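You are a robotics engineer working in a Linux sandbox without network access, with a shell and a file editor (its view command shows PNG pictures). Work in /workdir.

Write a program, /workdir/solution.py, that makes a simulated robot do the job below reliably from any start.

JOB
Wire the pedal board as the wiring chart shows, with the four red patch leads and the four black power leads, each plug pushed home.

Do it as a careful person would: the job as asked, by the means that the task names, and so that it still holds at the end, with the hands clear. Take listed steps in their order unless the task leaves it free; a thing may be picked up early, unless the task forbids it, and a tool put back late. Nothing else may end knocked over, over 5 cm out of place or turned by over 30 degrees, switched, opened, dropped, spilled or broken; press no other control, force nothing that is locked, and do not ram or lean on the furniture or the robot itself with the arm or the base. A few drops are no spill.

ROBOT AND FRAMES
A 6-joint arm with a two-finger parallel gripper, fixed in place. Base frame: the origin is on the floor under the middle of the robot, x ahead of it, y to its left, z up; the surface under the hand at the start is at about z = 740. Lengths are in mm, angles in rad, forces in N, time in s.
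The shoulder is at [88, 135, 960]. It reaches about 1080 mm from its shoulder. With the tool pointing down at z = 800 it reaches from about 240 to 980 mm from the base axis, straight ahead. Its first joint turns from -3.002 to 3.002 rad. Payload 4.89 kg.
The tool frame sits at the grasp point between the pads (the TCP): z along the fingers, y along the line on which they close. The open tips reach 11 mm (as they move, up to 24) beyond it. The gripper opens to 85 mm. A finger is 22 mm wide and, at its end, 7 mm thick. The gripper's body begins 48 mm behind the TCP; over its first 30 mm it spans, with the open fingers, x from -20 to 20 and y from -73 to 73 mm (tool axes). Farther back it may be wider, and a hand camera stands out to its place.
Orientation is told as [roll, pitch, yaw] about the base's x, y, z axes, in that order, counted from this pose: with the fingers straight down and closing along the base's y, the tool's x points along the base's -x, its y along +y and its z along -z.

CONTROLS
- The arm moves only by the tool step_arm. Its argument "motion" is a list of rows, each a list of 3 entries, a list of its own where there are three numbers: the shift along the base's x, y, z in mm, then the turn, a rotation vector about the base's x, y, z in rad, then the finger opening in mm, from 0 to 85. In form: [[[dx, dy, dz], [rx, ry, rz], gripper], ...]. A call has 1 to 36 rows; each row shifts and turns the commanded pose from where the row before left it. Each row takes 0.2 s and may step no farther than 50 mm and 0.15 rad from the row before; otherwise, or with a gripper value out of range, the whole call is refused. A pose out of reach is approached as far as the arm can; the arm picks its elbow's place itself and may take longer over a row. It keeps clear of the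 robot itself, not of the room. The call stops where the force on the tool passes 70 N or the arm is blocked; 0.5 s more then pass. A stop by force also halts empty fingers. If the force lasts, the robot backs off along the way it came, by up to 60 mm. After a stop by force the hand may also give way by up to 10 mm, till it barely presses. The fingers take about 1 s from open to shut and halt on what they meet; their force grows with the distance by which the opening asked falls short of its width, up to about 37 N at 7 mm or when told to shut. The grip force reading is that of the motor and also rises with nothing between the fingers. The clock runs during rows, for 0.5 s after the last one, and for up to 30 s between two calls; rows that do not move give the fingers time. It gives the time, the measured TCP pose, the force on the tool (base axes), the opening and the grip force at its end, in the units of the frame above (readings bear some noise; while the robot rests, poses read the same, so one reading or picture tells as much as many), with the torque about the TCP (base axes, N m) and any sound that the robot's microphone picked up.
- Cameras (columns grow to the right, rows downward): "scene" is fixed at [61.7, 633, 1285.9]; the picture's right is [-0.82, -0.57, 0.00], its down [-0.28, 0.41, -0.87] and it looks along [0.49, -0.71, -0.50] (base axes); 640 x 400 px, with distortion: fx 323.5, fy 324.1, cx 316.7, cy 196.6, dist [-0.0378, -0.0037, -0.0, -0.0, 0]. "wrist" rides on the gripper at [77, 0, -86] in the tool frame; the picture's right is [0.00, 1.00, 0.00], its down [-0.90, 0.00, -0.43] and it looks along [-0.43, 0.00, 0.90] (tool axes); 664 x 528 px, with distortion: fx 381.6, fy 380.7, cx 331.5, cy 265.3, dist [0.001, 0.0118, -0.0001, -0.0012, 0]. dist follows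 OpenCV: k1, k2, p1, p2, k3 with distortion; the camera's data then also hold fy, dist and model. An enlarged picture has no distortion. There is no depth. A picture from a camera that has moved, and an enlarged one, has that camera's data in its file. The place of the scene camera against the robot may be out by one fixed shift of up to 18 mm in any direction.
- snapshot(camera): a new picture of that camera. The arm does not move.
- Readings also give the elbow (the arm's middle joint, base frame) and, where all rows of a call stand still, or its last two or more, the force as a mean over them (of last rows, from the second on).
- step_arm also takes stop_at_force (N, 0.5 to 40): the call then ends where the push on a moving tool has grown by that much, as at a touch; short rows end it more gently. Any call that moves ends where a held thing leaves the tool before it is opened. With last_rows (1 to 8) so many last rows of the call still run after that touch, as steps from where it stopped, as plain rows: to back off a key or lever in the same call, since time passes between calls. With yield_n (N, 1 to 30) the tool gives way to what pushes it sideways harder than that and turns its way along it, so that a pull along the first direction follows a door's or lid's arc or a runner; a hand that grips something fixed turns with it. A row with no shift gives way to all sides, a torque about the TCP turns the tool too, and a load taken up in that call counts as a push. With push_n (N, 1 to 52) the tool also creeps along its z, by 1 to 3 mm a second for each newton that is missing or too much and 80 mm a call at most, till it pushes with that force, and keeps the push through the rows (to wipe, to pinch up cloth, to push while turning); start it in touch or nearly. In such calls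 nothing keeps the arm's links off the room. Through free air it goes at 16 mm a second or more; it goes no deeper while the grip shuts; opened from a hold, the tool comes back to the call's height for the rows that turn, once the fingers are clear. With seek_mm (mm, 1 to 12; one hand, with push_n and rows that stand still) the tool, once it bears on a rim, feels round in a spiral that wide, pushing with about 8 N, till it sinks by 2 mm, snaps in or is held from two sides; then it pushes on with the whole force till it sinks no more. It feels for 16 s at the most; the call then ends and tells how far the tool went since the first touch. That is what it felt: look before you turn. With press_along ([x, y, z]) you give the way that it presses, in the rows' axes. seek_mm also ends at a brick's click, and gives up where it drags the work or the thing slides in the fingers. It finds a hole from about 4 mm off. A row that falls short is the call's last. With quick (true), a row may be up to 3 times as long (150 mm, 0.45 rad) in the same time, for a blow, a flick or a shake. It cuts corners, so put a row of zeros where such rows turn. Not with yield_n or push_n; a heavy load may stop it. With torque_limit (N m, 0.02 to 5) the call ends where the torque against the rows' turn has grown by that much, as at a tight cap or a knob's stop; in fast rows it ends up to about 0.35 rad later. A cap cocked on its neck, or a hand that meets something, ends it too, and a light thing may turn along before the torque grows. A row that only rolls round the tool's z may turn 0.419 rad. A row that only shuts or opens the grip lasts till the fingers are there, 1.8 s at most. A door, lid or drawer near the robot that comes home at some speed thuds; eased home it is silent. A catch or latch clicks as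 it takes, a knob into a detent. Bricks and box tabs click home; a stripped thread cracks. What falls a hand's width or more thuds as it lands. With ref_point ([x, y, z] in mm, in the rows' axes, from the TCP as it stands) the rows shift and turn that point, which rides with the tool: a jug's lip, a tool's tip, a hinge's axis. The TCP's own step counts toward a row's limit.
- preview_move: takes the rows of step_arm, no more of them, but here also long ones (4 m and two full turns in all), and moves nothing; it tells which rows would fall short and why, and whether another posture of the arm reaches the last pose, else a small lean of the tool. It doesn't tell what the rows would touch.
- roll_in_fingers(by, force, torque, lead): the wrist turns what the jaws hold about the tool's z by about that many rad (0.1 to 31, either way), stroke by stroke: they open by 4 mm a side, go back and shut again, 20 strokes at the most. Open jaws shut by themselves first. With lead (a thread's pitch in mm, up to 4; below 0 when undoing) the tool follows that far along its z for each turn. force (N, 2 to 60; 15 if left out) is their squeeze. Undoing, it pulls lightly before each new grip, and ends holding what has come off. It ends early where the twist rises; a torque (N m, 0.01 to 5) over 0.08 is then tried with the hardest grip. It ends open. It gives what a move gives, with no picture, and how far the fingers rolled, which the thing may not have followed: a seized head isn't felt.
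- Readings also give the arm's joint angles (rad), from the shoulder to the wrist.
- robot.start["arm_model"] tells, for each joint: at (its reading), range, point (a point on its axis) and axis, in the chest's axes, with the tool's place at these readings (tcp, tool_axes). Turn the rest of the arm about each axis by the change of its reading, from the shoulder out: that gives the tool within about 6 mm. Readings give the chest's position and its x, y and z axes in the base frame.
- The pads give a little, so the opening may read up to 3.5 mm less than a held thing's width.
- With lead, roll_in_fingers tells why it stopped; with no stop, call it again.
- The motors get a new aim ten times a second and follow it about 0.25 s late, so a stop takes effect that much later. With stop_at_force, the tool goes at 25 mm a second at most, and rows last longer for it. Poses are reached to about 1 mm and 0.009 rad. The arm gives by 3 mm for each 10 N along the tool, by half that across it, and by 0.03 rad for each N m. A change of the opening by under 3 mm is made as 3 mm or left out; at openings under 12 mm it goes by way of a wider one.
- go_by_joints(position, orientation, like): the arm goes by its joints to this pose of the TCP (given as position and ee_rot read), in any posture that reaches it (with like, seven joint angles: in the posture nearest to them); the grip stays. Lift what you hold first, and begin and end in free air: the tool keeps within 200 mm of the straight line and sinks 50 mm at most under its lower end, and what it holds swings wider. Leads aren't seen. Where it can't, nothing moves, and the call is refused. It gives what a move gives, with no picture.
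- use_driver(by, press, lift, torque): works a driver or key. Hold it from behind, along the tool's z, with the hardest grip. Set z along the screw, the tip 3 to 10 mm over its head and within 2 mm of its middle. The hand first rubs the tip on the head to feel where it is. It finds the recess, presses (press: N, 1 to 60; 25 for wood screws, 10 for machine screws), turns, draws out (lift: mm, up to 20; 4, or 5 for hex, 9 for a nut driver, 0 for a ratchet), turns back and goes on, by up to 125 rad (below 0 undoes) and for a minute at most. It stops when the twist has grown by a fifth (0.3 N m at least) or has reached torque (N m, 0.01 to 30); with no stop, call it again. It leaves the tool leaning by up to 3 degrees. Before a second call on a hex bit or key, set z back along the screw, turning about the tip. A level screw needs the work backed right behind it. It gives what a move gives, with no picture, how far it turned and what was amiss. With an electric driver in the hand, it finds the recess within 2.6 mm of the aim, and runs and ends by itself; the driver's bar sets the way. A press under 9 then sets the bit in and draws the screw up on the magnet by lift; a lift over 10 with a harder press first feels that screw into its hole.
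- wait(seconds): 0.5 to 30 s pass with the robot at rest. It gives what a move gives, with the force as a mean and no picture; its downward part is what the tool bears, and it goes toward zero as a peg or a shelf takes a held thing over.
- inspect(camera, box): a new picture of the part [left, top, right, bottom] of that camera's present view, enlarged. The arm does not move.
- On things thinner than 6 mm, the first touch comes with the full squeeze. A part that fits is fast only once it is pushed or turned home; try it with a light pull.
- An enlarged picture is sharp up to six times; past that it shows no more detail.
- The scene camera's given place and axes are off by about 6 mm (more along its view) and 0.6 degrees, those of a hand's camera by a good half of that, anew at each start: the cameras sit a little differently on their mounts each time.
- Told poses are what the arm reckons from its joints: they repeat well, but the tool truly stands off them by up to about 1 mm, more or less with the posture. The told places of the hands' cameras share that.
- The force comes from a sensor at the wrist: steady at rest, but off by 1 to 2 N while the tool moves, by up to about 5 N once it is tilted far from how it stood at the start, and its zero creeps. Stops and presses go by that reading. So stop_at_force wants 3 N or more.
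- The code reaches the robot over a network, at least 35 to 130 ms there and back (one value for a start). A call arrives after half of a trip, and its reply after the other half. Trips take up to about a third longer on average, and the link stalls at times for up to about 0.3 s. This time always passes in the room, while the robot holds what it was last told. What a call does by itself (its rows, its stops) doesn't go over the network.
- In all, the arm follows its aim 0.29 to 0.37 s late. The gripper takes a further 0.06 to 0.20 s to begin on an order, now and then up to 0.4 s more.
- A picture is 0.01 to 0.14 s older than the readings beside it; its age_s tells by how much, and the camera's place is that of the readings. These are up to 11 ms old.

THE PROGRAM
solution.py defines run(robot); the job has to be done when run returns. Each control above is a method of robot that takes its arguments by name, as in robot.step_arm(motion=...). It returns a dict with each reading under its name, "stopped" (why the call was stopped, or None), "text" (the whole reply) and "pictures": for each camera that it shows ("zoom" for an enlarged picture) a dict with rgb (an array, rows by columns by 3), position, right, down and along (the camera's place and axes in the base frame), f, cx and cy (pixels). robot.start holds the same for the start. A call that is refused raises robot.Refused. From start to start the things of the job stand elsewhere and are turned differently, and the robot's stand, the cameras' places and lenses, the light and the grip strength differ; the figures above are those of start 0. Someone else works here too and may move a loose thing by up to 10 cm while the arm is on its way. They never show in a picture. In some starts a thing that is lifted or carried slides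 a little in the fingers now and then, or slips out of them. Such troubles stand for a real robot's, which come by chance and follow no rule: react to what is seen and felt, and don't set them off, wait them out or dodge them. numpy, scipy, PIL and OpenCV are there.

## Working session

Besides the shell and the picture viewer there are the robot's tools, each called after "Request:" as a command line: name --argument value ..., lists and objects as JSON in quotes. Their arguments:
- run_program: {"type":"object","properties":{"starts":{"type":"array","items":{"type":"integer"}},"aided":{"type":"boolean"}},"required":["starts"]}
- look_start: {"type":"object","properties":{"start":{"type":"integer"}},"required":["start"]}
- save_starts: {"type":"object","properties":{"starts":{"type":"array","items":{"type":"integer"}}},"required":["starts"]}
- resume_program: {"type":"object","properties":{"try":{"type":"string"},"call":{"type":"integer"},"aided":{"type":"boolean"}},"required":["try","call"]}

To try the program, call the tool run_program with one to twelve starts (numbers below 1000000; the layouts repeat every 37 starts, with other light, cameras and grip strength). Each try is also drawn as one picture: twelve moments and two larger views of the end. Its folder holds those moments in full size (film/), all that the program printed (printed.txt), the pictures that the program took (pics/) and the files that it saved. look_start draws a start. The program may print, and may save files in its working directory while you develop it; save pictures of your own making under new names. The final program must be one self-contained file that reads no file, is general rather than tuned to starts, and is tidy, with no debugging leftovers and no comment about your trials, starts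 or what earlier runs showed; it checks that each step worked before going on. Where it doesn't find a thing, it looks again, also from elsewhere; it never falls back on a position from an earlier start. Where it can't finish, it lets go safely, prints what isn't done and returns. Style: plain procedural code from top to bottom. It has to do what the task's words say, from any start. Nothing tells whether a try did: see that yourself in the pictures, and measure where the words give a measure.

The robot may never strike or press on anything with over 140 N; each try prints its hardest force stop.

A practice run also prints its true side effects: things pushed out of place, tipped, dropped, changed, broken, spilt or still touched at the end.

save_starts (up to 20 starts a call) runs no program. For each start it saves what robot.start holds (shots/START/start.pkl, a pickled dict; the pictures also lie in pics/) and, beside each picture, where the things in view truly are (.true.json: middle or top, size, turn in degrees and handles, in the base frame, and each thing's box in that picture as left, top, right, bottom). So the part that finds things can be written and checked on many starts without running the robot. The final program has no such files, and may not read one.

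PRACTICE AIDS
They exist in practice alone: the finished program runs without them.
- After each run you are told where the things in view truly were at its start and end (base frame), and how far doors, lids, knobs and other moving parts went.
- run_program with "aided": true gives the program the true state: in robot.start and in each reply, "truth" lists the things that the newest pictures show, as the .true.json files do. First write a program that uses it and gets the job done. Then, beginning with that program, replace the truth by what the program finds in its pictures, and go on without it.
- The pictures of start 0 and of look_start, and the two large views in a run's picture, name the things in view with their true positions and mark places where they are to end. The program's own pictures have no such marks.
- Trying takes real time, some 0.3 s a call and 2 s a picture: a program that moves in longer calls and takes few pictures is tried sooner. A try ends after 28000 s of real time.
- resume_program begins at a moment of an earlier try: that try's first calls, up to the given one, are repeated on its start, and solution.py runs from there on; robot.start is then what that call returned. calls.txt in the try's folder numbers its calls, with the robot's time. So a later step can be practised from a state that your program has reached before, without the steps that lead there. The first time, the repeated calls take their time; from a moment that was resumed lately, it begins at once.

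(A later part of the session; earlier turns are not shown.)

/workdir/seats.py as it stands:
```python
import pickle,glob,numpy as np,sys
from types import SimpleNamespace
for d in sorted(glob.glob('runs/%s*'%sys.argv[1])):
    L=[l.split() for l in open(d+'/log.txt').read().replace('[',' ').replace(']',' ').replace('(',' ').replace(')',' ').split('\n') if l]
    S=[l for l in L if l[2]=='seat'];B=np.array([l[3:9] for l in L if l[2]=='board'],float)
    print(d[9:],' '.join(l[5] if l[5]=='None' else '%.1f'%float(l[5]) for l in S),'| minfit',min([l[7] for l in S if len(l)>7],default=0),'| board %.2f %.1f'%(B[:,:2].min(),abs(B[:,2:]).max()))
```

Request:
run_program --starts '[13,37,38,39,40,41,42,43,44,45,46,47]'

```text
start 13: the program ran to its end; ended at 769 s after 414 calls; force stops 0; side effects: none; picture: runs/024_start13/film.png
truly, at the start (base frame, mm): red patch lead middle [507.0, -829.0, 743.0]; red patch plug middle [606.0, -795.0, 747.0], turned -59.0 degrees; red patch plug middle [584.0, -759.0, 747.0], turned -59.0 degrees; black power lead middle [449.0, -659.0, 742.0]; black power plug middle [545.0, -683.0, 746.0], turned -92.0 degrees; black power plug middle [547.0, -641.0, 746.0], turned -92.0 degrees; black power lead middle [563.0, -625.0, 742.0]; black power plug middle [637.0, -695.0, 746.0], turned -100.0 degrees; black power plug middle [644.0, -654.0, 746.0], turned -100.0 degrees; red patch lead middle [512.0, -542.0, 743.0]; red patch plug middle [616.0, -544.0, 747.0], turned -79.0 degrees; red patch plug middle [608.0, -503.0, 747.0], turned -79.0 degrees; black power lead middle [515.0, -439.0, 742.0]; black power plug middle [612.0, -460.0, 746.0], turned -90.0 degrees; black power plug middle [612.0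, -418.0, 746.0], turned -90.0 degrees; red patch lead middle [498.0, -360.0, 743.0]
truly, at the end (base frame, mm): red patch lead middle [589.0, -703.0, 765.0]; red patch plug middle [691.0, -722.0, 775.0], turned -89.0 degrees; red patch plug middle [690.0, -680.0, 775.0], turned -89.0 degrees; black power lead middle [596.0, -666.0, 761.0]; black power plug middle [683.0, -753.0, 775.0], turned -89.0 degrees; black power plug middle [679.0, -578.0, 775.0], turned -88.0 degrees; black power lead middle [591.0, -580.0, 762.0]; black power plug middle [681.0, -649.0, 775.0], turned -89.0 degrees; black power plug middle [679.0, -548.0, 775.0], turned -89.0 degrees; red patch lead middle [596.0, -535.0, 762.0]; red patch plug middle [689.0, -618.0, 775.0], turned -89.0 degrees; red patch plug middle [685.0, -448.0, 775.0], turned -88.0 degrees; black power lead middle [584.0, -469.0, 757.0]; black power plug middle [678.0, -518.0, 775.0], turned -89.0 degrees; black power plug middle [676.0, -417.0, 775.0], turned -89.0 degrees; red patch lead middle [582.0, -368.0, 764.0]
All eight leads are wired as the chart shows, each plug home.

start 37: the program ran to its end; ended at 788 s after 410 calls; force stops 0; side effects: none; picture: runs/024_start37/film.png
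truly, at the start (base frame, mm): red patch lead middle [440.0, -735.0, 743.0]; red patch plug middle [542.0, -754.0, 747.0], turned -89.0 degrees; red patch plug middle [541.0, -712.0, 747.0], turned -89.0 degrees; black power lead middle [515.0, -656.0, 742.0]; black power plug middle [612.0, -673.0, 746.0], turned -88.0 degrees; black power plug middle [611.0, -631.0, 746.0], turned -88.0 degrees; black power lead middle [521.0, -579.0, 742.0]; black power plug middle [620.0, -588.0, 746.0], turned -83.0 degrees; black power plug middle [615.0, -546.0, 746.0], turned -83.0 degrees; red patch lead middle [475.0, -483.0, 743.0]; red patch plug middle [577.0, -497.0, 747.0], turned -86.0 degrees; red patch plug middle [575.0, -455.0, 747.0], turned -86.0 degrees; black power lead middle [502.0, -411.0, 742.0]; black power plug middle [601.0, -418.0, 746.0], turned -82.0 degrees; black power plug middle [595.0, -376.0, 746.0], turned -82.0 degrees; red patch lead middle [520.0, -304.0, 743.0]
truly, at the end (base frame, mm): red patch lead middle [574.0, -661.0, 765.0]; red patch plug middle [674.0, -687.0, 775.0], turned -92.0 degrees; red patch plug middle [676.0, -645.0, 775.0], turned -92.0 degrees; black power lead middle [581.0, -578.0, 760.0]; black power plug middle [669.0, -614.0, 775.0], turned -92.0 degrees; black power plug middle [673.0, -513.0, 775.0], turned -92.0 degrees; black power lead middle [584.0, -618.0, 762.0]; black power plug middle [665.0, -718.0, 775.0], turned -93.0 degrees; black power plug middle [672.0, -543.0, 775.0], turned -92.0 degrees; red patch lead middle [592.0, -495.0, 761.0]; red patch plug middle [678.0, -583.0, 775.0], turned -93.0 degrees; red patch plug middle [685.0, -414.0, 775.0], turned -92.0 degrees; black power lead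 middle [583.0, -428.0, 758.0]; black power plug middle [674.0, -483.0, 775.0], turned -92.0 degrees; black power plug middle [678.0, -382.0, 775.0], turned -92.0 degrees; red patch lead middle [588.0, -327.0, 764.0]
All eight leads are wired as the chart shows, each plug home.

start 38: the program ran to its end; ended at 906 s after 509 calls; force stops 0; side effects: none; picture: runs/024_start38/film.png
truly, at the start (base frame, mm): red patch lead middle [525.0, -763.0, 743.0]; red patch plug middle [629.0, -762.0, 747.0], turned -78.0 degrees; red patch plug middle [620.0, -721.0, 747.0], turned -78.0 degrees; black power lead middle [499.0, -590.0, 743.0]; black power plug middle [580.0, -648.0, 746.0], turned -114.0 degrees; black power plug middle [595.0, -609.0, 746.0], turned -112.0 degrees; black power lead middle [567.0, -569.0, 742.0]; black power plug middle [665.0, -586.0, 746.0], turned -87.0 degrees; black power plug middle [662.0, -544.0, 746.0], turned -87.0 degrees; red patch lead middle [552.0, -450.0, 743.0]; red patch plug middle [646.0, -492.0, 747.0], turned -102.0 degrees; red patch plug middle [655.0, -451.0, 747.0], turned -102.0 degrees; black power lead middle [572.0, -385.0, 742.0]; black power plug middle [667.0, -413.0, 746.0], turned -95.0 degrees; black power plug middle [670.0, -372.0, 746.0], turned -95.0 degrees; red patch lead middle [517.0, -293.0, 743.0]
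truly, at the end (base frame, mm): red patch lead middle [614.0, -655.0, 767.0]; red patch plug middle [715.0, -682.0, 775.0], turned -92.0 degrees; red patch plug middle [716.0, -640.0, 775.0], turned -91.0 degrees; black power lead middle [620.0, -576.0, 764.0]; black power plug middle [708.0, -609.0, 775.0], turned -92.0 degrees; black power plug middle [711.0, -508.0, 775.0], turned -91.0 degrees; black power lead middle [626.0, -610.0, 763.0]; black power plug middle [706.0, -712.0, 775.0], turned -92.0 degrees; black power plug middle [710.0, -538.0, 775.0], turned -91.0 degrees; red patch lead middle [629.0, -491.0, 761.0]; red patch plug middle [717.0, -578.0, 775.0], turned -92.0 degrees; red patch plug middle [721.0, -408.0, 775.0], turned -91.0 degrees; black power lead middle [619.0, -426.0, 758.0]; black power plug middle [711.0, -478.0, 775.0], turned -92.0 degrees; black power plug middle [714.0, -377.0, 775.0], turned -91.0 degrees; red patch lead middle [622.0, -323.0, 764.0]
All eight leads are wired as the chart shows, each plug home.

start 39: the program ran to its end; ended at 783 s after 410 calls; force stops 0; side effects: none; picture: runs/024_start39/film.png
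truly, at the start (base frame, mm): red patch lead middle [566.0, -719.0, 743.0]; red patch plug middle [668.0, -733.0, 747.0], turned -86.0 degrees; red patch plug middle [665.0, -691.0, 747.0], turned -86.0 degrees; black power lead middle [523.0, -631.0, 742.0]; black power plug middle [619.0, -657.0, 746.0], turned -93.0 degrees; black power plug middle [621.0, -615.0, 746.0], turned -93.0 degrees; black power lead middle [592.0, -588.0, 742.0]; black power plug middle [691.0, -612.0, 746.0], turned -85.0 degrees; black power plug middle [687.0, -570.0, 746.0], turned -85.0 degrees; red patch lead middle [544.0, -453.0, 743.0]; red patch plug middle [639.0, -495.0, 747.0], turned -102.0 degrees; red patch plug middle [648.0, -454.0, 747.0], turned -102.0 degrees; black power lead middle [565.0, -389.0, 742.0]; black power plug middle [662.0, -410.0, 746.0], turned -90.0 degrees; black power plug middle [662.0, -368.0, 746.0], turned -90.0 degrees; red patch lead middle [522.0, -320.0, 743.0]
truly, at the end (base frame, mm): red patch lead middle [632.0, -656.0, 763.0]; red patch plug middle [733.0, -677.0, 775.0], turned -89.0 degrees; red patch plug middle [732.0, -635.0, 775.0], turned -89.0 degrees; black power lead middle [637.0, -620.0, 765.0]; black power plug middle [725.0, -708.0, 775.0], turned -90.0 degrees; black power plug middle [723.0, -533.0, 775.0], turned -89.0 degrees; black power lead middle [631.0, -547.0, 758.0]; black power plug middle [724.0, -604.0, 775.0], turned -90.0 degrees; black power plug middle [723.0, -503.0, 775.0], turned -89.0 degrees; red patch lead middle [640.0, -489.0, 762.0]; red patch plug middle [732.0, -573.0, 775.0], turned -90.0 degrees; red patch plug middle [730.0, -403.0, 775.0], turned -89.0 degrees; black power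 lead middle [628.0, -423.0, 758.0]; black power plug middle [722.0, -473.0, 775.0], turned -90.0 degrees; black power plug middle [722.0, -372.0, 775.0], turned -89.0 degrees; red patch lead middle [628.0, -322.0, 764.0]
All eight leads are wired as the chart shows, each plug home.

start 40: the program ran to its end; ended at 853 s after 429 calls; force stops 0; side effects: none; picture: runs/024_start40/film.png
truly, at the start (base frame, mm): red patch lead middle [459.0, -781.0, 743.0]; red patch plug middle [557.0, -747.0, 747.0], turned -59.0 degrees; red patch plug middle [535.0, -711.0, 747.0], turned -59.0 degrees; black power lead middle [462.0, -611.0, 743.0]; black power plug middle [553.0, -633.0, 746.0], turned -85.0 degrees; black power plug middle [565.0, -594.0, 746.0], turned -90.0 degrees; black power lead middle [521.0, -606.0, 742.0]; black power plug middle [620.0, -623.0, 746.0], turned -88.0 degrees; black power plug middle [616.0, -581.0, 746.0], turned -89.0 degrees; red patch lead middle [467.0, -464.0, 743.0]; red patch plug middle [566.0, -495.0, 747.0], turned -96.0 degrees; red patch plug middle [570.0, -454.0, 747.0], turned -96.0 degrees; black power lead middle [508.0, -390.0, 742.0]; black power plug middle [606.0, -408.0, 746.0], turned -89.0 degrees; black power plug middle [605.0, -366.0, 746.0], turned -89.0 degrees; red patch lead middle [455.0, -315.0, 743.0]
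truly, at the end (base frame, mm): red patch lead middle [596.0, -649.0, 764.0]; red patch plug middle [698.0, -666.0, 775.0], turned -87.0 degrees; red patch plug middle [696.0, -624.0, 775.0], turned -87.0 degrees; black power lead middle [601.0, -614.0, 760.0]; black power plug middle [691.0, -698.0, 775.0], turned -88.0 degrees; black power plug middle [683.0, -523.0, 775.0], turned -87.0 degrees; black power lead middle [591.0, -549.0, 757.0]; black power plug middle [686.0, -594.0, 775.0], turned -88.0 degrees; black power plug middle [682.0, -493.0, 775.0], turned -87.0 degrees; red patch lead middle [599.0, -482.0, 764.0]; red patch plug middle [693.0, -562.0, 775.0], turned -88.0 degrees; red patch plug middle [686.0, -393.0, 775.0], turned -87.0 degrees; black power lead middle [585.0, -415.0, 758.0]; black power plug middle [681.0, -463.0, 775.0], turned -88.0 degrees; black power plug middle [676.0, -362.0, 775.0], turned -87.0 degrees; red patch lead middle [581.0, -315.0, 764.0]
All eight leads are wired as the chart shows, each plug home.

start 41: the program ran to its end; ended at 810 s after 410 calls; force stops 0; side effects: none; picture: runs/024_start41/film.png
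truly, at the start (base frame, mm): red patch lead middle [481.0, -791.0, 743.0]; red patch plug middle [581.0, -763.0, 747.0], turned -63.0 degrees; red patch plug middle [562.0, -725.0, 747.0], turned -63.0 degrees; black power lead middle [423.0, -576.0, 742.0]; black power plug middle [519.0, -600.0, 746.0], turned -92.0 degrees; black power plug middle [520.0, -559.0, 746.0], turned -92.0 degrees; black power lead middle [561.0, -625.0, 742.0]; black power plug middle [661.0, -627.0, 746.0], turned -79.0 degrees; black power plug middle [653.0, -586.0, 746.0], turned -79.0 degrees; red patch lead middle [503.0, -471.0, 743.0]; red patch plug middle [605.0, -491.0, 747.0], turned -89.0 degrees; red patch plug middle [605.0, -449.0, 747.0], turned -89.0 degrees; black power lead middle [533.0, -332.0, 742.0]; black power plug middle [623.0, -373.0, 746.0], turned -102.0 degrees; black power plug middle [632.0, -332.0, 746.0], turned -102.0 degrees; red patch lead middle [453.0, -310.0, 745.0]
truly, at the end (base frame, mm): red patch lead middle [599.0, -641.0, 764.0]; red patch plug middle [700.0, -663.0, 775.0], turned -90.0 degrees; red patch plug middle [700.0, -621.0, 775.0], turned -90.0 degrees; black power lead middle [597.0, -538.0, 759.0]; black power plug middle [691.0, -589.0, 775.0], turned -90.0 degrees; black power plug middle [690.0, -489.0, 775.0], turned -89.0 degrees; black power lead middle [606.0, -606.0, 757.0]; black power plug middle [692.0, -693.0, 775.0], turned -91.0 degrees; black power plug middle [691.0, -519.0, 775.0], turned -89.0 degrees; red patch lead middle [608.0, -474.0, 761.0]; red patch plug middle [699.0, -558.0, 775.0], turned -90.0 degrees; red patch plug middle [698.0, -389.0, 775.0], turned -89.0 degrees; black power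 lead middle [596.0, -408.0, 759.0]; black power plug middle [690.0, -459.0, 775.0], turned -90.0 degrees; black power plug middle [690.0, -358.0, 775.0], turned -90.0 degrees; red patch lead middle [597.0, -307.0, 764.0]
All eight leads are wired as the chart shows, each plug home.

start 42: the program ran to its end; ended at 813 s after 443 calls; force stops 0; side effects: none; picture: runs/024_start42/film.png
truly, at the start (base frame, mm): red patch lead middle [499.0, -690.0, 743.0]; red patch plug middle [603.0, -695.0, 747.0], turned -81.0 degrees; red patch plug middle [596.0, -653.0, 747.0], turned -81.0 degrees; black power lead middle [440.0, -571.0, 742.0]; black power plug middle [534.0, -599.0, 746.0], turned -95.0 degrees; black power plug middle [538.0, -558.0, 746.0], turned -95.0 degrees; black power lead middle [519.0, -528.0, 742.0]; black power plug middle [616.0, -552.0, 746.0], turned -89.0 degrees; black power plug middle [615.0, -510.0, 746.0], turned -89.0 degrees; red patch lead middle [487.0, -407.0, 743.0]; red patch plug middle [586.0, -436.0, 747.0], turned -94.0 degrees; red patch plug middle [590.0, -394.0, 747.0], turned -94.0 degrees; black power lead middle [502.0, -350.0, 742.0]; black power plug middle [601.0, -359.0, 746.0], turned -83.0 degrees; black power plug middle [596.0, -318.0, 746.0], turned -83.0 degrees; red patch lead middle [467.0, -246.0, 744.0]
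truly, at the end (base frame, mm): red patch lead middle [566.0, -614.0, 763.0]; red patch plug middle [667.0, -635.0, 775.0], turned -89.0 degrees; red patch plug middle [667.0, -593.0, 775.0], turned -89.0 degrees; black power lead middle [572.0, -578.0, 765.0]; black power plug middle [660.0, -666.0, 775.0], turned -90.0 degrees; black power plug middle [657.0, -491.0, 775.0], turned -89.0 degrees; black power lead middle [564.0, -509.0, 758.0]; black power plug middle [658.0, -562.0, 775.0], turned -90.0 degrees; black power plug middle [657.0, -461.0, 775.0], turned -89.0 degrees; red patch lead middle [575.0, -450.0, 761.0]; red patch plug middle [666.0, -530.0, 775.0], turned -90.0 degrees; red patch plug middle [664.0, -361.0, 775.0], turned -89.0 degrees; black power lead middle [563.0, -382.0, 758.0]; black power plug middle [657.0, -431.0, 775.0], turned -89.0 degrees; black power plug middle [655.0, -330.0, 775.0], turned -89.0 degrees; red patch lead middle [562.0, -279.0, 764.0]
All eight leads are wired as the chart shows, each plug home.

start 43: the program ran to its end; ended at 760 s after 410 calls; force stops 0; side effects: none; picture: runs/024_start43/film.png
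truly, at the start (base frame, mm): red patch lead middle [503.0, -703.0, 745.0]; red patch plug middle [580.0, -774.0, 747.0], turned -121.0 degrees; red patch plug middle [600.0, -738.0, 747.0], turned -121.0 degrees; black power lead middle [468.0, -660.0, 742.0]; black power plug middle [564.0, -638.0, 746.0], turned -88.0 degrees; black power lead middle [510.0, -593.0, 742.0]; black power plug middle [609.0, -591.0, 746.0], turned -76.0 degrees; black power plug middle [600.0, -550.0, 746.0], turned -76.0 degrees; red patch lead middle [490.0, -465.0, 743.0]; red patch plug middle [588.0, -498.0, 747.0], turned -97.0 degrees; red patch plug middle [593.0, -456.0, 747.0], turned -97.0 degrees; black power lead middle [508.0, -380.0, 742.0]; black power plug middle [606.0, -398.0, 746.0], turned -88.0 degrees; black power plug middle [604.0, -356.0, 746.0], turned -88.0 degrees; red patch lead middle [500.0, -302.0, 743.0]; red patch plug middle [601.0, -326.0, 747.0], turned -92.0 degrees
truly, at the end (base frame, mm): red patch lead middle [561.0, -655.0, 764.0]; red patch plug middle [661.0, -679.0, 775.0], turned -92.0 degrees; red patch plug middle [663.0, -637.0, 775.0], turned -92.0 degrees; black power lead middle [567.0, -569.0, 760.0]; black power plug middle [655.0, -606.0, 775.0], turned -92.0 degrees; black power plug middle [658.0, -505.0, 775.0], turned -91.0 degrees; black power lead middle [573.0, -608.0, 759.0]; black power plug middle [652.0, -710.0, 775.0], turned -92.0 degrees; black power plug middle [657.0, -535.0, 775.0], turned -92.0 degrees; red patch lead middle [577.0, -487.0, 762.0]; red patch plug middle [665.0, -575.0, 775.0], turned -92.0 degrees; red patch plug middle [670.0, -406.0, 775.0], turned -91.0 degrees; black power lead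 middle [567.0, -422.0, 759.0]; black power plug middle [659.0, -475.0, 775.0], turned -92.0 degrees; black power plug middle [662.0, -374.0, 775.0], turned -91.0 degrees; red patch lead middle [571.0, -320.0, 764.0]
All eight leads are wired as the chart shows, each plug home.

start 44: the program ran to its end; ended at 822 s after 422 calls; force stops 0; side effects: none; picture: runs/024_start44/film.png
truly, at the start (base frame, mm): red patch lead middle [455.0, -697.0, 743.0]; red patch plug middle [551.0, -736.0, 747.0], turned -101.0 degrees; red patch plug middle [558.0, -695.0, 747.0], turned -101.0 degrees; black power lead middle [448.0, -597.0, 742.0]; black power plug middle [541.0, -631.0, 746.0], turned -98.0 degrees; black power plug middle [547.0, -590.0, 746.0], turned -98.0 degrees; black power lead middle [531.0, -569.0, 742.0]; black power plug middle [625.0, -607.0, 746.0], turned -79.0 degrees; black power plug middle [617.0, -566.0, 746.0], turned -79.0 degrees; red patch lead middle [475.0, -500.0, 743.0]; red patch plug middle [579.0, -495.0, 747.0], turned -75.0 degrees; red patch plug middle [569.0, -454.0, 747.0], turned -75.0 degrees; black power lead middle [488.0, -404.0, 742.0]; black power plug middle [587.0, -404.0, 746.0], turned -78.0 degrees; black power plug middle [579.0, -363.0, 746.0], turned -78.0 degrees; red patch lead middle [490.0, -305.0, 743.0]
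truly, at the end (base frame, mm): red patch lead middle [561.0, -647.0, 765.0]; red patch plug middle [662.0, -671.0, 775.0], turned -91.0 degrees; red patch plug middle [663.0, -629.0, 775.0], turned -91.0 degrees; black power lead middle [565.0, -558.0, 761.0]; black power plug middle [655.0, -598.0, 775.0], turned -91.0 degrees; black power plug middle [658.0, -497.0, 775.0], turned -91.0 degrees; black power lead middle [577.0, -594.0, 762.0]; black power plug middle [653.0, -702.0, 775.0], turned -92.0 degrees; black power plug middle [657.0, -527.0, 775.0], turned -91.0 degrees; red patch lead middle [576.0, -479.0, 762.0]; red patch plug middle [664.0, -567.0, 775.0], turned -92.0 degrees; red patch plug middle [668.0, -397.0, 775.0], turned -91.0 degrees; black power lead middle [566.0, -414.0, 757.0]; black power plug middle [659.0, -467.0, 775.0], turned -92.0 degrees; black power plug middle [661.0, -366.0, 775.0], turned -91.0 degrees; red patch lead middle [569.0, -312.0, 764.0]
All eight leads are wired as the chart shows, each plug home.

start 45: the program ran to its end; ended at 789 s after 409 calls; force stops 0; side effects: none; picture: runs/024_start45/film.png
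truly, at the start (base frame, mm): red patch lead middle [514.0, -811.0, 743.0]; red patch plug middle [614.0, -782.0, 747.0], turned -60.0 degrees; red patch plug middle [593.0, -745.0, 747.0], turned -60.0 degrees; black power lead middle [538.0, -668.0, 742.0]; black power plug middle [637.0, -678.0, 746.0], turned -84.0 degrees; black power plug middle [632.0, -637.0, 746.0], turned -84.0 degrees; black power lead middle [530.0, -531.0, 742.0]; black power plug middle [621.0, -568.0, 746.0], turned -102.0 degrees; black power plug middle [629.0, -527.0, 746.0], turned -99.0 degrees; red patch lead middle [481.0, -472.0, 743.0]; red patch plug middle [583.0, -492.0, 747.0], turned -91.0 degrees; red patch plug middle [582.0, -450.0, 747.0], turned -89.0 degrees; black power lead middle [527.0, -389.0, 742.0]; black power plug middle [624.0, -409.0, 746.0], turned -90.0 degrees; black power plug middle [624.0, -367.0, 746.0], turned -90.0 degrees; red patch lead middle [516.0, -312.0, 743.0]
truly, at the end (base frame, mm): red patch lead middle [590.0, -667.0, 765.0]; red patch plug middle [692.0, -688.0, 775.0], turned -88.0 degrees; red patch plug middle [691.0, -646.0, 775.0], turned -88.0 degrees; black power lead middle [590.0, -581.0, 758.0]; black power plug middle [681.0, -616.0, 775.0], turned -88.0 degrees; black power plug middle [678.0, -515.0, 775.0], turned -87.0 degrees; black power lead middle [598.0, -624.0, 761.0]; black power plug middle [685.0, -719.0, 775.0], turned -89.0 degrees; black power plug middle [679.0, -545.0, 775.0], turned -88.0 degrees; red patch lead middle [595.0, -504.0, 763.0]; red patch plug middle [689.0, -584.0, 775.0], turned -89.0 degrees; red patch plug middle [683.0, -415.0, 775.0], turned -88.0 degrees; black power lead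 middle [582.0, -437.0, 759.0]; black power plug middle [677.0, -485.0, 775.0], turned -88.0 degrees; black power plug middle [673.0, -384.0, 775.0], turned -88.0 degrees; red patch lead middle [579.0, -336.0, 764.0]
All eight leads are wired as the chart shows, each plug home.

start 46: the program ran to its end; ended at 751 s after 410 calls; force stops 0; side effects: none; picture: runs/024_start46/film.png
truly, at the start (base frame, mm): red patch lead middle [519.0, -760.0, 743.0]; red patch plug middle [623.0, -759.0, 747.0], turned -77.0 degrees; red patch plug middle [614.0, -718.0, 747.0], turned -78.0 degrees; black power lead middle [561.0, -638.0, 742.0]; black power plug middle [659.0, -652.0, 746.0], turned -86.0 degrees; black power plug middle [656.0, -611.0, 746.0], turned -86.0 degrees; black power lead middle [510.0, -560.0, 742.0]; black power plug middle [608.0, -571.0, 746.0], turned -84.0 degrees; black power plug middle [604.0, -529.0, 746.0], turned -84.0 degrees; red patch lead middle [542.0, -456.0, 743.0]; red patch plug middle [642.0, -482.0, 747.0], turned -93.0 degrees; red patch plug middle [644.0, -440.0, 747.0], turned -93.0 degrees; black power lead middle [562.0, -388.0, 742.0]; black power plug middle [661.0, -401.0, 746.0], turned -85.0 degrees; black power plug middle [657.0, -359.0, 746.0], turned -85.0 degrees; red patch lead middle [518.0, -296.0, 743.0]
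truly, at the end (base frame, mm): red patch lead middle [626.0, -680.0, 764.0]; red patch plug middle [727.0, -699.0, 775.0], turned -89.0 degrees; red patch plug middle [726.0, -657.0, 775.0], turned -89.0 degrees; black power lead middle [632.0, -645.0, 758.0]; black power plug middle [719.0, -730.0, 775.0], turned -90.0 degrees; black power plug middle [716.0, -556.0, 775.0], turned -88.0 degrees; black power lead middle [623.0, -579.0, 758.0]; black power plug middle [717.0, -627.0, 775.0], turned -89.0 degrees; black power plug middle [716.0, -526.0, 775.0], turned -89.0 degrees; red patch lead middle [633.0, -512.0, 763.0]; red patch plug middle [725.0, -595.0, 775.0], turned -90.0 degrees; red patch plug middle [722.0, -426.0, 775.0], turned -88.0 degrees; black power lead middle [621.0, -449.0, 759.0]; black power plug middle [715.0, -496.0, 775.0], turned -89.0 degrees; black power plug middle [713.0, -395.0, 775.0], turned -89.0 degrees; red patch lead middle [620.0, -345.0, 764.0]
All eight leads are wired as the chart shows, each plug home.

start 47: the program ran to its end; ended at 770 s after 411 calls; force stops 0; side effects: none; picture: runs/024_start47/film.png
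truly, at the start (base frame, mm): red patch lead middle [494.0, -662.0, 743.0]; red patch plug middle [558.0, -743.0, 747.0], turned -130.0 degrees; red patch plug middle [585.0, -711.0, 747.0], turned -130.0 degrees; black power lead middle [505.0, -600.0, 742.0]; black power plug middle [600.0, -610.0, 746.0], turned -110.0 degrees; black power lead middle [524.0, -538.0, 742.0]; black power plug middle [615.0, -571.0, 746.0], turned -97.0 degrees; black power plug middle [625.0, -530.0, 746.0], turned -93.0 degrees; red patch lead middle [483.0, -468.0, 743.0]; red patch plug middle [583.0, -495.0, 747.0], turned -93.0 degrees; red patch plug middle [586.0, -453.0, 747.0], turned -93.0 degrees; black power lead middle [512.0, -382.0, 742.0]; black power plug middle [605.0, -417.0, 746.0], turned -99.0 degrees; black power plug middle [611.0, -376.0, 746.0], turned -99.0 degrees; red patch lead middle [479.0, -317.0, 743.0]; red patch plug middle [582.0, -330.0, 747.0], turned -86.0 degrees
truly, at the end (base frame, mm): red patch lead middle [589.0, -661.0, 764.0]; red patch plug middle [691.0, -678.0, 775.0], turned -87.0 degrees; red patch plug middle [689.0, -636.0, 775.0], turned -87.0 degrees; black power lead middle [587.0, -574.0, 760.0]; black power plug middle [679.0, -606.0, 775.0], turned -87.0 degrees; black power plug middle [675.0, -505.0, 775.0], turned -87.0 degrees; black power lead middle [596.0, -614.0, 760.0]; black power plug middle [684.0, -709.0, 775.0], turned -89.0 degrees; black power plug middle [676.0, -535.0, 775.0], turned -88.0 degrees; red patch lead middle [592.0, -493.0, 762.0]; red patch plug middle [686.0, -574.0, 775.0], turned -88.0 degrees; red patch plug middle [678.0, -405.0, 775.0], turned -87.0 degrees; black power lead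 middle [577.0, -429.0, 759.0]; black power plug middle [673.0, -475.0, 775.0], turned -88.0 degrees; black power plug middle [669.0, -374.0, 775.0], turned -87.0 degrees; red patch lead middle [574.0, -327.0, 764.0]
All eight leads are wired as the chart shows, each plug home.
```

```bash
cd /workdir; python summ.py 024; python seats.py 024; grep -h -A1 ' stopped ' runs/024_start*/log.txt | cut -c1-220 | head -30
```

```text
024_start13  0:Su3+ 1:Ch9/s 2:PhO-+ 3:ChI/sw+ 4:ChO+ 5:DeI/s-8+ 6:Su2/s 7:Ph9+ 8:Su4/s 9:De9/s 10:Su1/s 11:Dr9/s 12:PhI-+ 13:DrO-+/BOARDMOVED 14:AmI+ 15:DeO/sw+ END16 OK
024_start37  0:Dr9/s 1:Su1+ 2:Su3/s 3:Ch9/s 4:PhO/s 5:ChI/sw+ 6:ChO+ 7:DeI/s-8+ 8:Su4+ 9:De9+ 10:Su2/s 11:Ph9/s 12:PhI+ 13:DrO-+ 14:DeO+/BOARDMOVED 15:AmI+ END16 OK
024_start38  0:Su3/s 1:Ch9/s 2:Dr9/s 3:Su1/s 4:PhO+ 5:ChI/sw+ 6:Su2/sw/s 7:ChO+ 8:DeI/sw/s-8-+ 9:PhI/sw-+ 10:DrO-+/BOARDMOVED 11:Su4/s 12:De9/s 13:DeO+ 14:AmI+/UNPLUG SUPPLY 2 17:Su2/sw/s 18:Ph9/sw/s END16 OK
024_start39  0:Su3/s 1:Ch9/s 2:Su2/s 3:Ph9/s 4:ChO+ 5:DeI+ 6:PhO/sw+ 7:ChI/sw+ 8:PhI-+/BOARDMOVED 9:DrO+ 10:Su4/s 11:De9+ 12:DeO+ 13:AmI+ 14:Su1/s 15:Dr9/s END16 OK
024_start40  0:Ch9/s 1:Su3/s 2:ChO+ 3:DeI+ 4:Su2/s 5:Ph9/s 6:Su1/ASIDEc/w1.9 7:Dr9/sw/s-2+/BOARDMOVED 8:Su1/sw/s 9:PhO+ 10:ChI/sw+ 11:PhI+ 12:DrO+ 13:Su4/s 14:De9/s 15:DeO/s-8-+ 16:AmI/s-7+ END16 OK
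024_start41  0:Su1/s 1:Dr9/s 2:ChI+ 3:PhO-+ 4:Su2/s0+ 5:Ph9+ 6:Su3+ 7:Ch9/s 8:ChO/sw+ 9:DeI+ 10:PhI+ 11:DrO-+/BOARDMOVED 12:Su4/s 13:De9/s 14:DeO+ 15:AmI+ END16 OK
024_start42  0:Su2/s 1:Ph9/s 2:PhO-+ 3:ChI+ 4:Su3/SIDE+ 5:Ch9/s 6:ChO+ 7:DeI+ 8:PhI-+/BOARDMOVED 9:DrO/s [10:7leads] [11:7leads] 12:Su4/s-1+ [13:7leads] [14:7leads] 15:De9/s [16:7leads] [17:7leads] 18:DeO+ [19:7leads] [20:7leads] 21:AmI+ [22:7leads] [23:7leads] 24:Su1+ 25:Dr9/sw+ END16 OK
024_start43  0:Su1/s 1:Dr9/s 2:Su3/s 3:Ch9+ 4:ChO+ 5:DeI/sw-+ 6:PhO+ 7:ChI/sw+ 8:Su2/s 9:Ph9/SIDE/s 10:PhI+ 11:DrO+ 12:Su4/s 13:De9+ 14:DeO+ 15:AmI+ END16 OK
024_start44  0:Su3/s-2+ 1:Ch9/s 2:ChO+ 3:DeI/sw+ 4:Su1/s 5:Dr9/s 6:PhO+ [7:7leads] 8:ChI/sw+ 9:Su2/sw/s 10:Ph9/sw/s 11:Su4+ 12:De9/s-1+ 13:PhI+/BOARDMOVED 14:DrO/s-10-+ 15:DeO+ 16:AmI/s-4+ END16 OK
024_start45  0:Dr9/s 1:Su1/s 2:Su2/s 3:Ph9/s 4:Su3/s 5:Ch9/s 6:PhO/sw+ 7:ChI/sw+ 8:ChO+ 9:DeI-+ 10:PhI+ 11:DrO/s-5+ 12:Su4/s 13:De9/s 14:DeO+ 15:AmI/s-3+ END16 OK
024_start46  0:Su1/s 1:Dr9/w11.0/s 2:Ph9/s 3:Su2/w11.0+ 4:PhO-+/BOARDMOVED 5:ChI+ 6:PhI+ 7:DrO+ 8:Su3/s 9:Ch9/s 10:ChO/sw+ 11:DeI+ 12:Su4/s 13:De9/s 14:DeO+ 15:AmI-+ END16 OK
024_start47  0:Su3/s 1:Ch9+ 2:Dr9/s 3:Su1/s 4:PhO+ 5:ChI/sw+ 6:Su2/s 7:Ph9/s 8:PhI-+/BOARDMOVED 9:DrO/s-10+ 10:ChO+ 11:DeI+ 12:Su4/s-3+ 13:De9+ 14:DeO+ 15:AmI/s-8+ END16 OK
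start13 0.8 0.8 0.8 0.5 0.8 0.5 0.8 0.5 0.2 0.5 0.8 0.8 0.8 1.0 0.8 0.8 | minfit 0.57 | board 0.97 1.6
start37 0.8 0.8 0.8 0.8 0.5 0.8 1.0 1.0 1.0 1.0 1.0 1.0 1.2 1.5 1.5 1.5 | minfit 0.55 | board 0.97 1.0
start38 0.8 0.8 0.8 None 0.8 0.5 0.8 0.5 1.0 1.0 0.5 0.8 0.8 1.0 0.8 0.8 1.2 1.0 0.8 None 0.8 0.5 None 0.5 1.2 1.0 0.5 0.8 0.8 1.2 1.0 0.8 0.8 1.2 1.0 1.8 0.8 0.5 1.2 0.8 1.0 0.5 0.5 0.8 0.8 1.0 0.8 1.2 | minfit 0.52 | board 0.97 1.4
start39 1.2 1.0 0.8 0.8 0.8 0.5 0.8 0.2 0.8 0.8 0.5 0.8 0.2 0.8 0.8 0.5 | minfit 0.55 | board 0.94 2.0
start40 1.2 1.0 0.8 0.8 1.0 0.8 1.2 1.0 1.0 0.8 0.8 1.0 1.0 1.2 1.0 1.2 | minfit 0.57 | board 0.98 1.8
start41 1.2 1.2 1.2 1.2 1.2 1.2 1.2 1.2 1.5 1.2 1.5 1.5 1.8 2.2 1.8 1.8 | minfit 0.58 | board 0.96 1.4
start42 2.2 1.8 1.8 1.2 1.2 1.5 1.8 1.8 1.8 1.2 1.5 1.2 1.2 1.8 1.2 1.2 | minfit 0.53 | board 0.95 1.1
start43 1.2 1.0 0.8 0.8 0.8 0.8 1.2 0.8 1.0 1.0 1.2 1.5 1.2 1.5 1.2 1.5 | minfit 0.57 | board 0.98 0.7
start44 1.2 1.0 1.0 1.2 0.8 0.8 0.2 0.5 0.8 0.8 0.5 0.5 0.5 0.5 0.8 0.0 | minfit 0.56 | board 0.97 1.2
start45 0.8 1.2 1.2 1.2 1.2 1.0 1.5 1.2 1.0 1.0 2.0 1.2 1.2 2.0 1.2 1.2 | minfit 0.50 | board 0.97 0.8
start46 1.0 1.2 1.0 0.5 1.0 0.8 1.0 0.8 1.2 1.0 1.0 1.0 1.2 1.5 1.5 1.2 | minfit 0.57 | board 0.96 1.2
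start47 0.5 1.2 1.0 1.0 0.8 0.8 1.0 1.2 0.8 0.8 1.0 1.0 1.0 1.5 1.5 1.2 | minfit 0.55 | board 0.97 1.4
   99 p8 seek [ 1.4  -0.25  0.33] [-7.86  0.28 -0.54] snap stopped in row 3: it sank and bears again, or is held from two sides; the commanded pose is now the measured one
  101 p8 pressed [ 0.81  0.21 -0.7 ] [-21.89   2.32   0.5 ] snap
--
  142 p12 stopped [-2.91 -0.07 -0.88] [10.85 -2.71 -3.5 ] stopped in row 10: the force on the tool changed by as much as was asked; the commanded pose now lies on the row's line, as far along as the tool got
  143 p12 push PHASE OUT [-3.01 -0.06 -0.88] [11.05 -2.8  -4.46] (-0.02 0.07 -0.09)  False
--
  279 p24 seek [-8.22  0.11 -0.68] [-3.27  0.68 -3.05]  stopped in row 3: it sank and bears again, or is held from two sides; the commanded pose is now the measured one
  282 p24 push DELAY IN [ 1.99  0.1  -0.6 ] [-13.41   0.88  -2.18] (-0.02 0.52 0.06) snap False
--
  326 p28 seek [ 1.24 -0.06  0.03] [-8.15  1.22 -1.42] snap stopped in row 3: it sank and bears again, or is held from two sides; the commanded pose is now the measured one
  328 p28 pressed [ 1.14  0.1  -0.2 ] [-18.3    3.14   0.94] snap
--
  416 p36 seek [ 1.3  -0.06  0.26] [-7.51  0.75 -0.14] snap stopped in row 3: it sank and bears again, or is held from two sides; the commanded pose is now the measured one
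  418 p36 pressed [ 1.   -0.09 -0.8 ] [-19.74   3.41   1.53] snap
--
  461 p40 seek [ 1.4   0.06 -0.17] [-7.69  0.51  0.05] snap stopped in row 3: it sank and bears again, or is held from two sides; the commanded pose is now the measured one
  462 p40 pressed [ 1.   -0.19 -0.8 ] [-18.96   3.28   2.16] snap
--
  507 p44 seek [1.55 0.01 0.14] [-7.3   1.07 -0.53] snap stopped in row 3: it sank and bears again, or is held from two sides; the commanded pose is now the measured one
  509 p44 pressed [ 1.35  0.   -0.1 ] [-17.52   5.36   1.56] snap
--
  553 p48 seek [0.91 0.54 0.27] [-7.81  1.13 -0.59] snap stopped in row 3: it sank and bears again, or is held from two sides; the commanded pose is now the measured one
  555 p48 pressed [ 0.6  -0.29 -0.7 ] [-16.48   5.41   0.43] snap
--
  598 p52 stopped [-3.53  0.05 -0.35] [10.96 -2.01 -3.  ] stopped in row 10: the force on the tool changed by as much as was asked; the commanded pose now lies on the row's line, as far along as the tool got
  600 p52 push PHASE IN [-3.93  0.16 -0.65] [10.98 -1.41 -2.99] (-0.07 -0.03 -0.04)  False
--
  644 p56 stopped [-4.61 -0.21 -0.42] [10.16 -2.1  -4.6 ] stopped in row 10: the force on the tool changed by as much as was asked; the commanded pose now lies on the row's line, as far along as the tool got
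  645 p56 push DRIVE OUT [-4.81  0.09 -0.52] [ 9.02 -2.35 -5.45] (-0.07 0.07 -0.08)  False
--
```

```bash
cd /workdir && cat mont.py; grep -n SURVEY runs/024_start38/log.txt | sed -n 6,20p; python - <<'EOF'
import cv2,numpy as np
ims=[cv2.imread('runs/024_start38/s%02d.jpg'%k) for k in (6,7,8,15)]
print(ims[0].shape)
ims=[cv2.resize(i[100:400,330:830],None,fx=1.6,fy=1.6,interpolation=cv2.INTER_CUBIC) for i in ims]
cv2.imwrite('/tmp/m.png',np.vstack([np.hstack(ims[:2]),np.hstack(ims[2:])]))
EOF
```

```text
import sys
from PIL import Image, ImageDraw
# usage: mont.py out cols scale rot files...
out,cols,sc,rot=sys.argv[1],int(sys.argv[2]),float(sys.argv[3]),int(sys.argv[4])
fs=sys.argv[5:]
ims=[]
for f in fs:
    im=Image.open(f).convert('RGB')
    if rot: im=im.rotate(180)
    im=im.resize((int(im.width*sc),int(im.height*sc)),Image.LANCZOS)
    ImageDraw.Draw(im).text((3,3),'/'.join(f.split('/')[-3:]).replace('pics/',''),fill=(0,255,255))
    ims.append(im)
w=max(i.width for i in ims);h=max(i.height for i in ims)
M=Image.new('RGB',(w*cols,h*((len(ims)+cols-1)//cols)))
for k,i in enumerate(ims): M.paste(i,(w*(k%cols),h*(k//cols)))
M.save(out)
62:  249 p22 SURVEY 5 8 (2 3 3 3 18 13 10 6) .
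73:  295 p26 SURVEY 6 8 (4 3 3 3 18 12 9 6) .
85:  344 p30 SURVEY 7 8 (5 3 3 3 18 16 12 9) .
96:  388 p34 SURVEY 8 8 (5 3 3 3 17 16 12 9) .
111:  443 p38 SURVEY 9 8 (5 3 3 3 17 16 12 9) .
124:  496 p42 SURVEY 10 8 (5 3 4 3 18 19 13 10) .
139:  546 p46 SURVEY 11 8 (5 3 3 4 18 20 13 10) .
151:  596 p50 SURVEY 12 8 (6 3 3 3 15 19 12 16) .
163:  639 p54 SURVEY 13 8 (6 3 3 4 16 18 20 13) .
174:  685 p58 SURVEY 14 8 (6 3 3 4 15 16 18 11) .
185:  728 p62 SURVEY 15 8 (3 6 3 4 14 16 18 12) .
206:  776 p80 SURVEY 16 8 (3 4 3 4 15 17 17 8) .
224:  794 p98 SURVEY 17 8 (3 4 3 4 15 17 17 8) .
236:  841 p102 SURVEY 18 8 (3 5 3 3 14 17 19 11) .
248:  889 p106 SURVEY 19 8 (3 5 3 3 14 16 15 10) .
(400, 920, 3)
```

View /tmp/m.png

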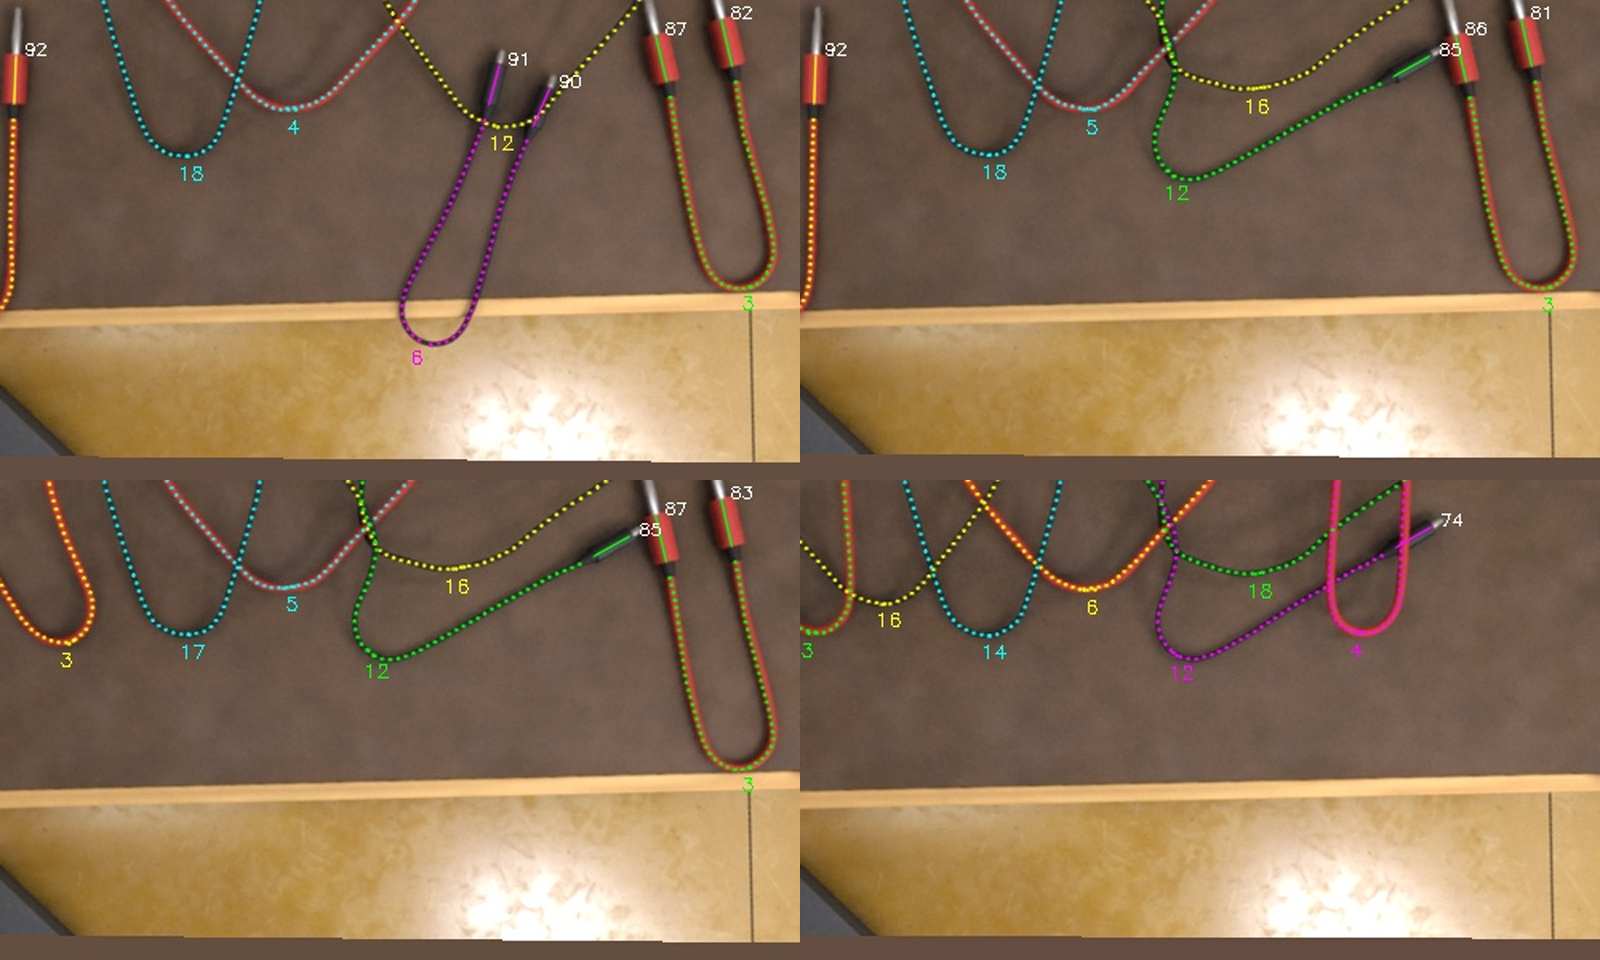

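```bash
cd /workdir && grep SURVEY runs/024_start42/log.txt | sed -n 9,28p | cut -c1-70; grep SURVEY runs/024_start44/log.txt | sed -n 7,9p | cut -c1-70; python - <<'EOF'
import cv2,numpy as np
ims=[cv2.imread('runs/024_start%d/s%02d.jpg'%k) for k in ((42,10),(42,12),(44,7),(44,8))]
ims=[cv2.resize(i[0:300,400:850],None,fx=1.6,fy=1.6,interpolation=cv2.INTER_CUBIC) for i in ims]
cv2.imwrite('/tmp/m.png',np.vstack([np.hstack(ims[:2]),np.hstack(ims[2:])]))
EOF
```

```text
  384 p34 SURVEY 8 8 (5 4 3 3 21 18 8 9) .
  432 p38 SURVEY 9 8 (4 3 4 3 20 18 8 9) .
  479 p42 SURVEY 10 7 (4 3 3 3 20 19 8) .
  482 p44 SURVEY 11 7 (5 4 4 16 16 15 8) .
  485 p46 SURVEY 12 8 (6 5 6 3 18 15 7 9) .
  545 p50 SURVEY 13 7 (5 4 4 3 21 18 19) .
  548 p52 SURVEY 14 7 (6 4 4 18 14 14 15) .
  552 p54 SURVEY 15 8 (7 5 6 3 17 16 18 8) .
  597 p58 SURVEY 16 7 (5 4 4 3 20 20 17) .
  600 p60 SURVEY 17 7 (6 4 5 18 15 16 15) .
  604 p62 SURVEY 18 8 (7 5 6 3 18 19 16 8) .
  650 p66 SURVEY 19 7 (5 4 4 3 20 20 17) .
  652 p68 SURVEY 20 7 (6 4 3 5 14 15 14) .
  656 p70 SURVEY 21 8 (7 5 4 5 16 18 14 8) .
  699 p74 SURVEY 22 7 (4 5 3 4 19 20 18) .
  702 p76 SURVEY 23 7 (4 6 4 4 14 16 14) .
  705 p78 SURVEY 24 8 (6 7 6 6 17 18 15 8) .
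  748 p82 SURVEY 25 8 (3 6 4 4 19 20 17 14) .
  795 p86 SURVEY 26 8 (4 6 4 6 20 21 21 18) .
  308 p26 SURVEY 6 8 (4 3 3 3 20 16 12 7) .
  352 p30 SURVEY 7 7 (4 3 3 3 20 16 11) .
  355 p32 SURVEY 8 8 (3 3 3 3 19 19 11 8) .
```

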